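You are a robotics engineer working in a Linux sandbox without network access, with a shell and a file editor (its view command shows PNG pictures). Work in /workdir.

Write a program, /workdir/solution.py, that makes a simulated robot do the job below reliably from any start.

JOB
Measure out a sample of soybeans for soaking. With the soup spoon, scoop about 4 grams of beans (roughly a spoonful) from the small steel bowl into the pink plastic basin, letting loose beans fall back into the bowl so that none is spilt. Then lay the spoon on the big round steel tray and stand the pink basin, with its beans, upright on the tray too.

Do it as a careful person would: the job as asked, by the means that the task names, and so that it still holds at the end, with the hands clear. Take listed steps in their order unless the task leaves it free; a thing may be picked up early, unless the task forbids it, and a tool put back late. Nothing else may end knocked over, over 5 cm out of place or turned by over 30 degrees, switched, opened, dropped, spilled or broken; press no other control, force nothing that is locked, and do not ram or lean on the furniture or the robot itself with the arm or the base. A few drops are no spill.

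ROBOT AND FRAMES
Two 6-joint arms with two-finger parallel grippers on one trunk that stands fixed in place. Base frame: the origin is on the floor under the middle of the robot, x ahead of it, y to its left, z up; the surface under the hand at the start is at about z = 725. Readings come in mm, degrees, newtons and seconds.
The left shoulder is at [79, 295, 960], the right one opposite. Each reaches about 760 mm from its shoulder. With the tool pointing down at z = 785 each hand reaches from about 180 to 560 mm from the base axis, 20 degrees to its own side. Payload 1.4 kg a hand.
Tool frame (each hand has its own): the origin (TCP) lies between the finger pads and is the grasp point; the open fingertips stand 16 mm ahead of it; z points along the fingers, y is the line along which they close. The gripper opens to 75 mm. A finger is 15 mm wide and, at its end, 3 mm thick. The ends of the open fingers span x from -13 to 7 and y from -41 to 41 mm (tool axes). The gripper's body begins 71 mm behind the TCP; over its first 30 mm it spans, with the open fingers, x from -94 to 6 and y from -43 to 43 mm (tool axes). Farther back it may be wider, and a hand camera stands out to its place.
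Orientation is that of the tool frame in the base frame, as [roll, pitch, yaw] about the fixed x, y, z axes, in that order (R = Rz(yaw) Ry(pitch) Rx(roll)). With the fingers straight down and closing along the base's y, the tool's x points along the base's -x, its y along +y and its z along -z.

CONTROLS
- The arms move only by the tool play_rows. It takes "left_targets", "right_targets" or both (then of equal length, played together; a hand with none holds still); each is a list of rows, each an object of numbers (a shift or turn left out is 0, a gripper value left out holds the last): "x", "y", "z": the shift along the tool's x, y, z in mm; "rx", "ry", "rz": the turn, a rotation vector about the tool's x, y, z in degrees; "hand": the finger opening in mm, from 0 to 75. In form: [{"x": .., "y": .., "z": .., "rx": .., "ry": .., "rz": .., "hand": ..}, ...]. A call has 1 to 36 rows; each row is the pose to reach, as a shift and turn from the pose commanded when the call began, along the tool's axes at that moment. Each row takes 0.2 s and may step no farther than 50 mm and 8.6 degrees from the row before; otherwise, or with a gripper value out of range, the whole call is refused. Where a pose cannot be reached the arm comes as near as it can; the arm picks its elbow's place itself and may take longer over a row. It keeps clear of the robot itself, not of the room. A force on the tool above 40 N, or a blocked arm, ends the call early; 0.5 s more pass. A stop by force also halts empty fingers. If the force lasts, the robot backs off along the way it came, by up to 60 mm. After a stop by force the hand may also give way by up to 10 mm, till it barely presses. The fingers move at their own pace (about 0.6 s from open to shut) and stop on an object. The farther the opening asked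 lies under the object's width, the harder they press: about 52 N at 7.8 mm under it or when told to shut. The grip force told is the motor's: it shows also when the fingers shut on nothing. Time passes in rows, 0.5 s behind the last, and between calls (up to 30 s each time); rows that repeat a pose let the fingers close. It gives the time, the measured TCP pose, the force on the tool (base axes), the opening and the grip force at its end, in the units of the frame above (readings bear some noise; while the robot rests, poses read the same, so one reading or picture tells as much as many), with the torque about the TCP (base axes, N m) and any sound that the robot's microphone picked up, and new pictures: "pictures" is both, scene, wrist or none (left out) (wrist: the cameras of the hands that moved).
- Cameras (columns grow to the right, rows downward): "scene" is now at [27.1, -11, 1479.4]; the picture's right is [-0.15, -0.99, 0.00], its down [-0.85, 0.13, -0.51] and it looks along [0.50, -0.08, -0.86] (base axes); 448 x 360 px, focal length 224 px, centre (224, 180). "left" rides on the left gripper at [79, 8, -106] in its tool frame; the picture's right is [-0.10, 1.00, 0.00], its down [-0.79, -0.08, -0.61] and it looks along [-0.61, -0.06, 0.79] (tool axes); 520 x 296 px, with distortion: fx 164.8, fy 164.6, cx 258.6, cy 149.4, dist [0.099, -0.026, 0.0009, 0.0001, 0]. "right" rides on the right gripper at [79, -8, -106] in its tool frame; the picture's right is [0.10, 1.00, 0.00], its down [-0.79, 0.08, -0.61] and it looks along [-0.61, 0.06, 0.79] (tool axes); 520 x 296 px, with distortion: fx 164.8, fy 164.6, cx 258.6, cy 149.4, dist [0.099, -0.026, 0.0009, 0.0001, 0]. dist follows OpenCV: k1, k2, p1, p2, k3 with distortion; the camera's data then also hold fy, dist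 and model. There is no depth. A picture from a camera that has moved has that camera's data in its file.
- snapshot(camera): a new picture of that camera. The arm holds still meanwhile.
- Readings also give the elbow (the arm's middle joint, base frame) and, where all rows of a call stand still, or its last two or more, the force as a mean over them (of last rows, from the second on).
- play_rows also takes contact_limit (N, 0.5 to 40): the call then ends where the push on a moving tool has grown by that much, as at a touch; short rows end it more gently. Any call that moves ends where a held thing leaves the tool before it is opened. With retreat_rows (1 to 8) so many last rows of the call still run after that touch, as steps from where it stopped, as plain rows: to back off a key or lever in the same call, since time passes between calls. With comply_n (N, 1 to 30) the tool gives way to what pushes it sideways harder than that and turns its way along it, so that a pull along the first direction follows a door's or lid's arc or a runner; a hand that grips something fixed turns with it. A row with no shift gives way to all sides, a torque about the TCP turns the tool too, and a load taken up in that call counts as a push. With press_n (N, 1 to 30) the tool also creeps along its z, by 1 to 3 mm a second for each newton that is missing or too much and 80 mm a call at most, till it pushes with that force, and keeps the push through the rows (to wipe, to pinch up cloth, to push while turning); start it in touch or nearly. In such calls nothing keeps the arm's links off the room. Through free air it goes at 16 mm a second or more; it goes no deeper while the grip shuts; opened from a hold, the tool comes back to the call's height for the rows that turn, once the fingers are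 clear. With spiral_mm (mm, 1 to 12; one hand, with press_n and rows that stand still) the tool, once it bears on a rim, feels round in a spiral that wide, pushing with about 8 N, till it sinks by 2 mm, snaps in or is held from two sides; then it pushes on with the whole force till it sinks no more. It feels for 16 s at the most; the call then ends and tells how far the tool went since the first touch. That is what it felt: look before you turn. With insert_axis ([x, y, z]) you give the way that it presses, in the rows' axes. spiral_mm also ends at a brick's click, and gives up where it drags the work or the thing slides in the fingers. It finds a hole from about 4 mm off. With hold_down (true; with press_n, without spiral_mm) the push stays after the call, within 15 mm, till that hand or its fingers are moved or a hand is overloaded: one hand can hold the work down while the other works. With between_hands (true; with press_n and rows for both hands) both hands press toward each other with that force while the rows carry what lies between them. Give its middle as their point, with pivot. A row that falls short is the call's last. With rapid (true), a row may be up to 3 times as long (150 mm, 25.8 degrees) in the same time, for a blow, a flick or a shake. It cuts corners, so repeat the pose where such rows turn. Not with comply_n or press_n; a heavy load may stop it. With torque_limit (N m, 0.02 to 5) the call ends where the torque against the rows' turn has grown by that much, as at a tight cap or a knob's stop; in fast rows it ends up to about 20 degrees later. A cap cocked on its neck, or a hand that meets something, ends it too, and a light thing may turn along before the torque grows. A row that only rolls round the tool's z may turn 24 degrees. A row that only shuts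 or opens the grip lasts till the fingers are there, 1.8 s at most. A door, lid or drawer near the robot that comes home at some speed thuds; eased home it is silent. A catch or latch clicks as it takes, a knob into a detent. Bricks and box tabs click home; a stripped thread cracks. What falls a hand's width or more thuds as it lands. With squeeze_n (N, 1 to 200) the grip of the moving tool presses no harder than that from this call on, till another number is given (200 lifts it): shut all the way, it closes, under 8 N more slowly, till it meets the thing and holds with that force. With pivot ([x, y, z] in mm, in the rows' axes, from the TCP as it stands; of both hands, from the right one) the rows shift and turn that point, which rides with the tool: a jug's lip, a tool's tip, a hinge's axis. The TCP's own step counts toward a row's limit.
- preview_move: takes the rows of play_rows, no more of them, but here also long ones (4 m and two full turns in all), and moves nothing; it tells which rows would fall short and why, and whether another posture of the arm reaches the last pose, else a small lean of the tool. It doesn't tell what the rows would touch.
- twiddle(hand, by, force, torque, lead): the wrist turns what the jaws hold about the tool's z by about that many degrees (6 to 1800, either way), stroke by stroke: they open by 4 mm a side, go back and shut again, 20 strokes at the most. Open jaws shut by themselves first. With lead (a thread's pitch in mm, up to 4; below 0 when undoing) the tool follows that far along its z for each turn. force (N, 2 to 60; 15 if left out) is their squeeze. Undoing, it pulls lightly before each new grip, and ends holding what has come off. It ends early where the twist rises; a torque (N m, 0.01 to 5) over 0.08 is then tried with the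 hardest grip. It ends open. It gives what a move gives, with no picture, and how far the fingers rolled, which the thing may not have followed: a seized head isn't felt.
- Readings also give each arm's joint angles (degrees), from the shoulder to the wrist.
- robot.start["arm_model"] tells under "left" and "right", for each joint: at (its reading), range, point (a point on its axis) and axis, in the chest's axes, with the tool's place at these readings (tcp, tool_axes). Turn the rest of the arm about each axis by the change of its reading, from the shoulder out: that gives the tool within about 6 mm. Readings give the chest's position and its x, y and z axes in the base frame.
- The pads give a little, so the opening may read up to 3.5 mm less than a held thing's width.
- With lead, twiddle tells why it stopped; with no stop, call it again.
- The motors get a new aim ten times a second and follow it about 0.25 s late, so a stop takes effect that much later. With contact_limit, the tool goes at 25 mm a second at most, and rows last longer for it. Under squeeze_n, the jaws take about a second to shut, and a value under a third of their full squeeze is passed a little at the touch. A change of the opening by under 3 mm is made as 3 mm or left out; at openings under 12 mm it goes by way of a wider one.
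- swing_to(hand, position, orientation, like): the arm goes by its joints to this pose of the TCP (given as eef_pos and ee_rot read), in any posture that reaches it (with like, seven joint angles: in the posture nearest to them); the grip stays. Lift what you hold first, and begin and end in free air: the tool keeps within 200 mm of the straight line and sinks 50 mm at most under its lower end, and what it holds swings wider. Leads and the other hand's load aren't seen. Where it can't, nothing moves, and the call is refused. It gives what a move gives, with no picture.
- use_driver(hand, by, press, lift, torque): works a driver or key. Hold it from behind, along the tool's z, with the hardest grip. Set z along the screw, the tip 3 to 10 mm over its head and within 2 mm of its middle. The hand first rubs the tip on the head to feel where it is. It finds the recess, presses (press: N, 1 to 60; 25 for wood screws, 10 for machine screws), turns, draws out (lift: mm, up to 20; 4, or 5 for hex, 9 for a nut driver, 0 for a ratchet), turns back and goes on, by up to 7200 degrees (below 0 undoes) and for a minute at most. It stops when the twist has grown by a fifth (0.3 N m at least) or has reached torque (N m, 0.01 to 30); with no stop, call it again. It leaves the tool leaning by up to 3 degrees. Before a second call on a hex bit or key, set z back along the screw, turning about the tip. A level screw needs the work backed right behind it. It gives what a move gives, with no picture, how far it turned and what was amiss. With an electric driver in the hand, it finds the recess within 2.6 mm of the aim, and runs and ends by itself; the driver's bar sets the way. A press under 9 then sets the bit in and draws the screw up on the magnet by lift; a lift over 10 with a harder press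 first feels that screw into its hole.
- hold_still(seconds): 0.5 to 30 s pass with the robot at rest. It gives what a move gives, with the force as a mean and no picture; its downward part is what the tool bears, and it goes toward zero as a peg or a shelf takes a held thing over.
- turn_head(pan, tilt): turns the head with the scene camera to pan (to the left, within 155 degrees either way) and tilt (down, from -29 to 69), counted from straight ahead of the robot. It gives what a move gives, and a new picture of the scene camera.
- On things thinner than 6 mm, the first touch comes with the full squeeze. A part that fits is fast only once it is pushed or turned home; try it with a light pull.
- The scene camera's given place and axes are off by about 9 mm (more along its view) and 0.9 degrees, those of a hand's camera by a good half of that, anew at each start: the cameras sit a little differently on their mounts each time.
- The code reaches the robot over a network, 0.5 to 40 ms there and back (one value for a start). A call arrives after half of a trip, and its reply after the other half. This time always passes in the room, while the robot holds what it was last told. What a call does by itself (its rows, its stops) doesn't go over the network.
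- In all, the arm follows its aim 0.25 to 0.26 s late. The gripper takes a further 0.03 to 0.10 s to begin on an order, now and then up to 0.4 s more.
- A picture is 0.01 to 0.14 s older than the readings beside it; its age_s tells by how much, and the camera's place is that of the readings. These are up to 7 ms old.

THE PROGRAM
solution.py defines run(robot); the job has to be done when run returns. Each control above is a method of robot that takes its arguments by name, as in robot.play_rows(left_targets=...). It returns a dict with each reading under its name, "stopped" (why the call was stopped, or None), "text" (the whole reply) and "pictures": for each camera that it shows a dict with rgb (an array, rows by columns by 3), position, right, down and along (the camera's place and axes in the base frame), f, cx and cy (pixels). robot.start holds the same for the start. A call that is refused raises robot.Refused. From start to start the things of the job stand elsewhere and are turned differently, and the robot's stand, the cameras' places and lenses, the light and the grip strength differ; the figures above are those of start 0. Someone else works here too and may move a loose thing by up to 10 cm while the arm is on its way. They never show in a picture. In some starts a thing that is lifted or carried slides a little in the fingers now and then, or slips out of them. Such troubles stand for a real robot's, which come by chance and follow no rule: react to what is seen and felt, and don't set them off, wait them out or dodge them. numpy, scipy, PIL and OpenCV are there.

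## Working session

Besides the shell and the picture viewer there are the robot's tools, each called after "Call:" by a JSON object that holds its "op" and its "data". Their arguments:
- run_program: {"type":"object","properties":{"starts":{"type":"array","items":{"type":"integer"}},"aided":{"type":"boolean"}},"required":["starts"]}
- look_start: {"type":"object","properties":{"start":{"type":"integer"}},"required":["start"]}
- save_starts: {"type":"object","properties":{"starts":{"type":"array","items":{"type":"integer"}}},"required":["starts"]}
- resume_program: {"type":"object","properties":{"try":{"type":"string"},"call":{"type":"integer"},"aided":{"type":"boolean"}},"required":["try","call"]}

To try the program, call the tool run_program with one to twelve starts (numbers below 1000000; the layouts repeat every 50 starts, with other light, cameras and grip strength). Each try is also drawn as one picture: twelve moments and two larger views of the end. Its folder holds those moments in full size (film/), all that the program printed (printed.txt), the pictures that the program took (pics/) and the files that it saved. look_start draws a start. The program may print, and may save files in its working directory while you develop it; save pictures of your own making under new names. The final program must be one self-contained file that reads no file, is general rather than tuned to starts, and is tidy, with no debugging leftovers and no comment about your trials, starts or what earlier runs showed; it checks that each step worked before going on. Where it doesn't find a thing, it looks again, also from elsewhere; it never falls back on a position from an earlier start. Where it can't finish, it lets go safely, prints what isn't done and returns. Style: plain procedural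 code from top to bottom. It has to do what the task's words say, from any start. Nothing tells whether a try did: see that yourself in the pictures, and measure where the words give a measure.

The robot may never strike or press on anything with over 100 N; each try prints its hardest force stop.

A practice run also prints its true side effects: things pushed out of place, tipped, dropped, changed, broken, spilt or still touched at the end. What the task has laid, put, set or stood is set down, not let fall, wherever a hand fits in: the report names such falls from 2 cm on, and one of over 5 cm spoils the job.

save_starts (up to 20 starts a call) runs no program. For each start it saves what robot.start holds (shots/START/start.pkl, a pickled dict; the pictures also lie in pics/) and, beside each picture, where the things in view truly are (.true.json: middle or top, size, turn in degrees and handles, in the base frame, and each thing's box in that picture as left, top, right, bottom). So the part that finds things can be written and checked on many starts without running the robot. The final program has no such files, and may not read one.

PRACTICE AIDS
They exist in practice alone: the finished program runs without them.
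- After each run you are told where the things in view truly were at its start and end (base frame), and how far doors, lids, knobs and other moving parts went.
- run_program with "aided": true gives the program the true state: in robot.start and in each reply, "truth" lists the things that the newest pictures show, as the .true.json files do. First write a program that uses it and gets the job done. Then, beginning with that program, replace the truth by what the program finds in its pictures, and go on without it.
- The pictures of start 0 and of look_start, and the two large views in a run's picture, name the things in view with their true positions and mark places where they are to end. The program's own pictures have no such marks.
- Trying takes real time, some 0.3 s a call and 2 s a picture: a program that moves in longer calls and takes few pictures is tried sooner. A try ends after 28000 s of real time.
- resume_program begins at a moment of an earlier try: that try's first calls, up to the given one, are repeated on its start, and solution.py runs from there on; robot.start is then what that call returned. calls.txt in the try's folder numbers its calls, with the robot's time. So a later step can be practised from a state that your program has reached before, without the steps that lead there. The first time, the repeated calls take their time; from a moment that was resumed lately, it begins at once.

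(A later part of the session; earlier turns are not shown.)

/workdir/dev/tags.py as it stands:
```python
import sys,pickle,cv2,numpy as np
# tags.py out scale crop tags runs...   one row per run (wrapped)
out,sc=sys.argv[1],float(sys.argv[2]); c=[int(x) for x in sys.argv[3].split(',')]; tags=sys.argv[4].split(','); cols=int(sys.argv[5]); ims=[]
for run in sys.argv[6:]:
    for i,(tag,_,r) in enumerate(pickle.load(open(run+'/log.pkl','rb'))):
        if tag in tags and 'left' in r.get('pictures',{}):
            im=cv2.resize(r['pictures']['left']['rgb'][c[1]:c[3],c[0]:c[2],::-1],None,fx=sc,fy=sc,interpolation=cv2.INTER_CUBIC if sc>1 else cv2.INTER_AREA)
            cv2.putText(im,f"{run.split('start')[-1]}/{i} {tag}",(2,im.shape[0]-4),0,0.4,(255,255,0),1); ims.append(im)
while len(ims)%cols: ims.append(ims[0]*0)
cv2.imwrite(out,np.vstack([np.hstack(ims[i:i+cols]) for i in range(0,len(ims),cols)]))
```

```bash
cd /workdir; ls runs | wc -l; grep -l "left the tool\|not seen in the hand" runs/*/dbg.txt runs/*/printed.txt 2>/dev/null; grep -h "RECOVER" runs/*/dbg.txt | cut -c1-110 | sort | uniq -c | sort -rn | head -20; grep -B3 "left the tool" runs/*/dbg.txt | grep "STOP" | cut -c1-260
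```

```text
82
runs/015_start14/dbg.txt
runs/015_start26/dbg.txt
runs/017_start26/dbg.txt
runs/028_start106/dbg.txt
runs/015_start14/printed.txt
runs/015_start26/printed.txt
     62 RECOVER the spoon is not seen
     11 RECOVER a place is out of the hand's sight
      7 RECOVER a pose is out of reach
      1 RECOVER the spoon is not seen in the hand
      1 RECOVER the bowl is not seen
      1 RECOVER stopped in row 5 (left hand): the held thing left the tool; the commanded pose is now the measured one
      1 RECOVER stopped in row 1 (left hand): the force on the tool passed its limit at 40 N (the readings are from af
runs/015_start14/dbg.txt:[10] play_rows near t=11.8 p=[351.2, 320.8, 832.1] F=[-0.6, -0.3, -2.0] w=0.0 STOP stopped in row 5 (left hand): the held thing left the tool; the commanded pose is now the measured one
runs/015_start26/dbg.txt:[20] play_rows near t=18.8 p=[363.0, 280.7, 854.6] F=[0.1, -0.3, -3.3] w=0.0 STOP stopped in row 6 (left hand): the held thing left the tool; the commanded pose is now the measured one
runs/017_start26/dbg.txt:[9] play_rows near t=10.6 p=[378.1, 368.1, 816.3] F=[0.6, 1.2, -2.7] w=0.0 STOP stopped in row 5 (left hand): the held thing left the tool; the commanded pose is now the measured one
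runs/028_start106/dbg.txt:[38] play_rows grasp t=49.3 p=[345.7, 446.5, 815.9] F=[-0.4, -0.5, -0.3] w=0.0 STOP stopped in row 5 (left hand): the held thing left the tool; the commanded pose is now the measured one
```

```bash
cd /workdir; grep -v "   want" runs/028_start106/dbg.txt | sed -n '30,110p' | cut -c1-170
```

```text
[21] snapshot survey t=None p=None F=None w=None
   round tray [ 454.6 -229.6  725. ] 0.69 0.72 1.00
   round bowl [511.2   0.4 725. ] 0.70 0.74 1.00
   round basin [539.6 269.9 725. ] 0.93 0.88 1.00
SPOT [340. 425. 725.] -105.0
[22] play_rows survey t=25.2 p=[339.9, 436.0, 823.6] F=[1.9, 1.7, 8.1] w=10.9
[23] play_rows lay t=26.3 p=[345.5, 439.5, 762.5] F=[0.1, 0.3, 2.2] w=10.9
[24] play_rows lay t=27.2 p=[345.6, 438.7, 749.7] F=[0.0, 1.4, 3.9] w=10.9
[25] play_rows lay t=28.0 p=[344.9, 437.1, 742.3] F=[-0.1, 1.8, 3.2] w=10.9
[26] play_rows lay t=28.7 p=[344.6, 437.5, 740.8] F=[-3.2, 0.7, 9.9] w=10.9
[27] play_rows lay t=30.0 p=[351.8, 435.6, 741.2] F=[1.1, 1.1, 9.1] w=29.9
[28] play_rows lay t=31.3 p=[343.1, 434.1, 813.2] F=[0.3, -1.0, -2.3] w=29.9
[29] play_rows hover t=36.6 p=[341.7, 372.7, 849.2] F=[0.1, 0.3, 0.4] w=34.0
[30] snapshot hover t=None p=None F=None w=None
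   spoon [ 329.   429.3  727.4 -105.6] 0.70
GRIP [-25.    0.   18.9] 0.0 128.08970918367845
[31] play_rows near t=42.5 p=[335.9, 453.7, 823.4] F=[-4.0, -3.5, 0.9] w=34.0
[32] play_rows near t=43.6 p=[333.6, 452.1, 767.6] F=[-0.3, -0.4, 1.9] w=34.0
[33] snapshot near t=None p=None F=None w=None
   confirm [ 339.3  421.2  731.7 -105.1] 0.68 0.83
[34] play_rows grasp t=44.6 p=[345.7, 446.0, 764.0] F=[-1.1, -0.3, 0.8] w=34.0
[35] play_rows grasp t=45.5 p=[346.2, 446.1, 750.1] F=[-4.5, -3.5, 2.7] w=34.0
[36] play_rows grasp t=46.2 p=[346.4, 446.6, 748.3] F=[-0.8, 1.0, 5.5] w=34.0
[37] play_rows grasp t=47.6 p=[345.4, 445.6, 748.1] F=[-0.7, 1.2, 4.7] w=10.9
[38] play_rows grasp t=49.3 p=[345.7, 446.5, 815.9] F=[-0.4, -0.5, -0.3] w=0.0 STOP stopped in row 5 (left hand): the held thing left the tool; the commanded pose is now 
   TEXT ['stopped in row 5 (left hand): the held thing left the tool; the commanded pose is now the measured one']
RECOVER stopped in row 5 (left hand): the held thing left the tool; the commanded pose is now the measured one
[39] play_rows recover t=50.6 p=[345.7, 446.5, 815.9] F=[0.1, 1.0, 0.3] w=34.0
[40] play_rows recover t=51.5 p=[345.8, 447.0, 855.6] F=[-2.0, -2.5, -1.7] w=34.0
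[41] play_rows survey t=53.5 p=[249.4, 479.0, 959.7] F=[2.5, 1.0, -0.1] w=34.0
[42] snapshot survey t=None p=None F=None w=None
   round tray [ 454.5 -230.   725. ] 0.69 0.72 1.00
   round bowl [511.1   0.4 725. ] 0.69 0.73 1.00
   round basin [539.5 270.  725. ] 0.93 0.88 1.00
[43] play_rows survey t=54.7 p=[251.3, 479.9, 959.2] F=[-2.8, -2.6, -0.1] w=34.0
[44] snapshot survey t=None p=None F=None w=None
   spoon [ 320.   418.   725.  -104.1] 0.62
[45] play_rows hover t=57.8 p=[338.5, 496.1, 834.3] F=[-5.6, -6.2, 0.9] w=34.0
[46] snapshot hover t=None p=None F=None w=None
   spoon [ 335.9  422.3  732.4 -101.7] 0.74
GRIP [-25.    0.   18.9] 0.0 131.1615230814665
[47] play_rows near t=59.3 p=[339.7, 446.7, 822.2] F=[5.1, 5.6, -2.4] w=34.0
[48] play_rows near t=60.4 p=[339.8, 444.9, 767.2] F=[-0.2, 0.7, 2.8] w=34.0
[49] snapshot near t=None p=None F=None w=None
   confirm [ 336.5  423.8  731.5 -102.4] 0.77 1.00
[50] play_rows grasp t=61.4 p=[340.7, 447.8, 764.1] F=[-0.6, -1.8, 0.8] w=34.0
[51] play_rows grasp t=62.3 p=[342.6, 447.9, 751.0] F=[-2.3, -1.0, 1.9] w=34.0
[52] play_rows grasp t=63.0 p=[342.3, 449.1, 748.3] F=[-2.5, -1.8, 3.8] w=34.0
[53] play_rows grasp t=64.3 p=[340.1, 449.1, 747.8] F=[-2.9, -2.8, 3.5] w=10.9
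[54] play_rows grasp t=65.8 p=[342.7, 447.6, 831.1] F=[1.9, 1.8, -2.6] w=10.9
[55] snapshot lifted t=None p=None F=None w=None
   grip [-1.7 -1.9  0.4] [-0.  -3.5 -0.4] 0.81 0.84
STROKE 73 -10
[56] play_rows lifted t=73.7 p=[471.2, -34.6, 866.5] F=[-5.5, 6.2, -0.6] w=10.9
[57] play_rows lifted t=74.4 p=[468.7, -30.9, 838.6] F=[-3.3, 5.7, 0.0] w=10.9
[58] snapshot at bowl t=None p=None F=None w=None
   grip [ 0.5  1.9 -1.1] [-0.   0.8  0.3] 0.73 0.86
   round tray [ 467.2 -214.2  724.5] 0.42 0.72 0.54
   round bowl [518.2  14.5 721.5] 0.40 0.73 0.60
STROKE 73 -10
[59] play_rows scoop t=77.3 p=[457.6, -19.0, 843.7] F=[-7.2, 4.4, 0.2] w=10.9
[60] play_rows scoop t=80.6 p=[468.6, -18.3, 831.3] F=[2.1, -1.6, -1.3] w=10.9
WAY bowl [[20, 85, -10], [30, 90, -10], [40, 95, -10], [50, 105, -10], [60, 115, -10], [70, 125, -10], [80, 140, 0], [90, 140, 0], [100, 140, 0], [110, 135, 0]]
WAY basin [[20, 85, 0], [30, 90, 0], [40, 95, 0], [50, 105, 0], [60, 115, 0], [70, 120, 0], [80, 125, 0], [90, 125, 0], [100, 125, 0], [110, 120, -10]]
[61] play_rows scoop t=82.9 p=[469.7, -44.7, 826.6] F=[-7.6, 6.9, -1.7] w=10.9
[62] play_rows scoop t=84.1 p=[464.0, -34.3, 833.3] F=[6.0, -6.2, -1.4] w=10.9
WAY bowl [[20, 85, -10], [30, 90, -10], [40, 95, -10], [50, 105, -10], [60, 115, -10], [70, 125, -10], [80, 140, 0], [90, 140, 0], [100, 140, 0], [110, 135, 0]]
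[63] play_rows scoop t=86.0 p=[479.4, -24.5, 850.0] F=[-8.0, 5.8, -1.1] w=10.9
[64] snapshot at bowl t=None p=None F=None w=None
   grip [ 0.9 -0.1 -0.7] [ 0.  -0.2  0.6] 0.67 0.84
   round tray [ 462.6 -212.4  727.2] 0.35 0.68 0.46
   round bowl [516.4  11.5 721.8] 0.45 0.75 0.66
   round basin [366.2  44.5 725.4] 0.00 0.12 1.00
LOAD bowl 3.1
WAY bowl [[20, 85, -10], [30, 90, -10], [40, 95, -10], [50, 105, -10], [60, 115, -10], [70, 125, -10], [80, 140, 0], [90, 140, 0], [100, 140, 0], [110, 135, 0]]
[65] play_rows at bowl t=92.8 p=[507.0, 50.1, 856.6] F=[-0.4, 0.1, 1.0] w=10.9
[66] snapshot tip110 t=None p=None F=None w=None
[67] play_rows tip110 t=97.1 p=[477.3, -27.5, 848.0] F=[0.4, -1.8, -1.4] w=10.9
WAY bowl [[20, 85, -10], [30, 90, -10], [40, 95, -10], [50, 105, -10], [60, 115, -10], [70, 125, -10], [80, 140, 0], [90, 140, 0], [100, 140, 0], [110, 135, 0]]
[68] play_rows tip110 t=98.2 p=[477.7, -27.5, 849.3] F=[2.8, -3.3, -2.2] w=10.9
[69] snapshot at bowl t=None p=None F=None w=None
```

```bash
cd /workdir; grep -v "   want" runs/028_start106/dbg.txt | sed -n '8,30p' | cut -c1-170;  python3 dev/tags.py dev/m0.png 1.3 0,0,520,296 near,lifted 3 runs/028_start106
```

```text
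[5] play_rows survey t=4.9 p=[250.3, 479.5, 959.3] F=[-2.1, -1.4, -2.9] w=75.1
[6] snapshot survey t=None p=None F=None w=None
   spoon [ 376.6  121.1  725.  -174.8] 0.60
[7] play_rows hover t=9.2 p=[351.0, 120.3, 860.4] F=[1.9, -1.0, -0.1] w=33.7
[8] snapshot hover t=None p=None F=None w=None
   spoon [ 383.1  131.7  723.1 -170.4] 0.58
GRIP [-10.    0.   16.8] 0.0 34.53550231586889
[9] play_rows near t=10.8 p=[393.5, 135.4, 822.0] F=[-5.9, 3.4, 0.2] w=33.7
[10] play_rows near t=11.9 p=[391.9, 134.3, 764.1] F=[0.5, -0.2, 2.2] w=33.7
[11] snapshot near t=None p=None F=None w=None
   confirm [ 387.   127.8  722.5 -171.3] 0.51 1.00
[12] play_rows grasp t=12.9 p=[395.4, 129.6, 760.5] F=[1.7, 0.6, -0.7] w=33.7
[13] play_rows grasp t=14.0 p=[395.9, 129.6, 747.2] F=[-0.3, -0.2, 1.4] w=33.7
[14] play_rows grasp t=14.9 p=[395.1, 129.9, 741.0] F=[-0.4, -1.1, 3.4] w=34.0
[15] play_rows grasp t=15.8 p=[395.6, 130.5, 740.6] F=[0.6, 0.1, 7.9] w=34.0
[16] play_rows grasp t=17.1 p=[395.8, 130.6, 740.5] F=[-0.1, 1.5, 6.4] w=10.9
[17] play_rows grasp t=18.6 p=[397.5, 129.6, 824.7] F=[0.8, -0.7, -4.2] w=11.6
[18] snapshot lifted t=None p=None F=None w=None
   grip [ 3.8 -2.5 -2.4] [-0.  10.9 -0.1] 0.21 0.89
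RECOVER the spoon is not seen in the hand
[19] play_rows recover t=19.6 p=[396.7, 129.6, 854.2] F=[-4.4, 1.6, -2.1] w=10.9
[20] play_rows survey t=22.8 p=[249.7, 480.3, 958.9] F=[0.9, 0.0, -1.5] w=10.9
[21] snapshot survey t=None p=None F=None w=None
```

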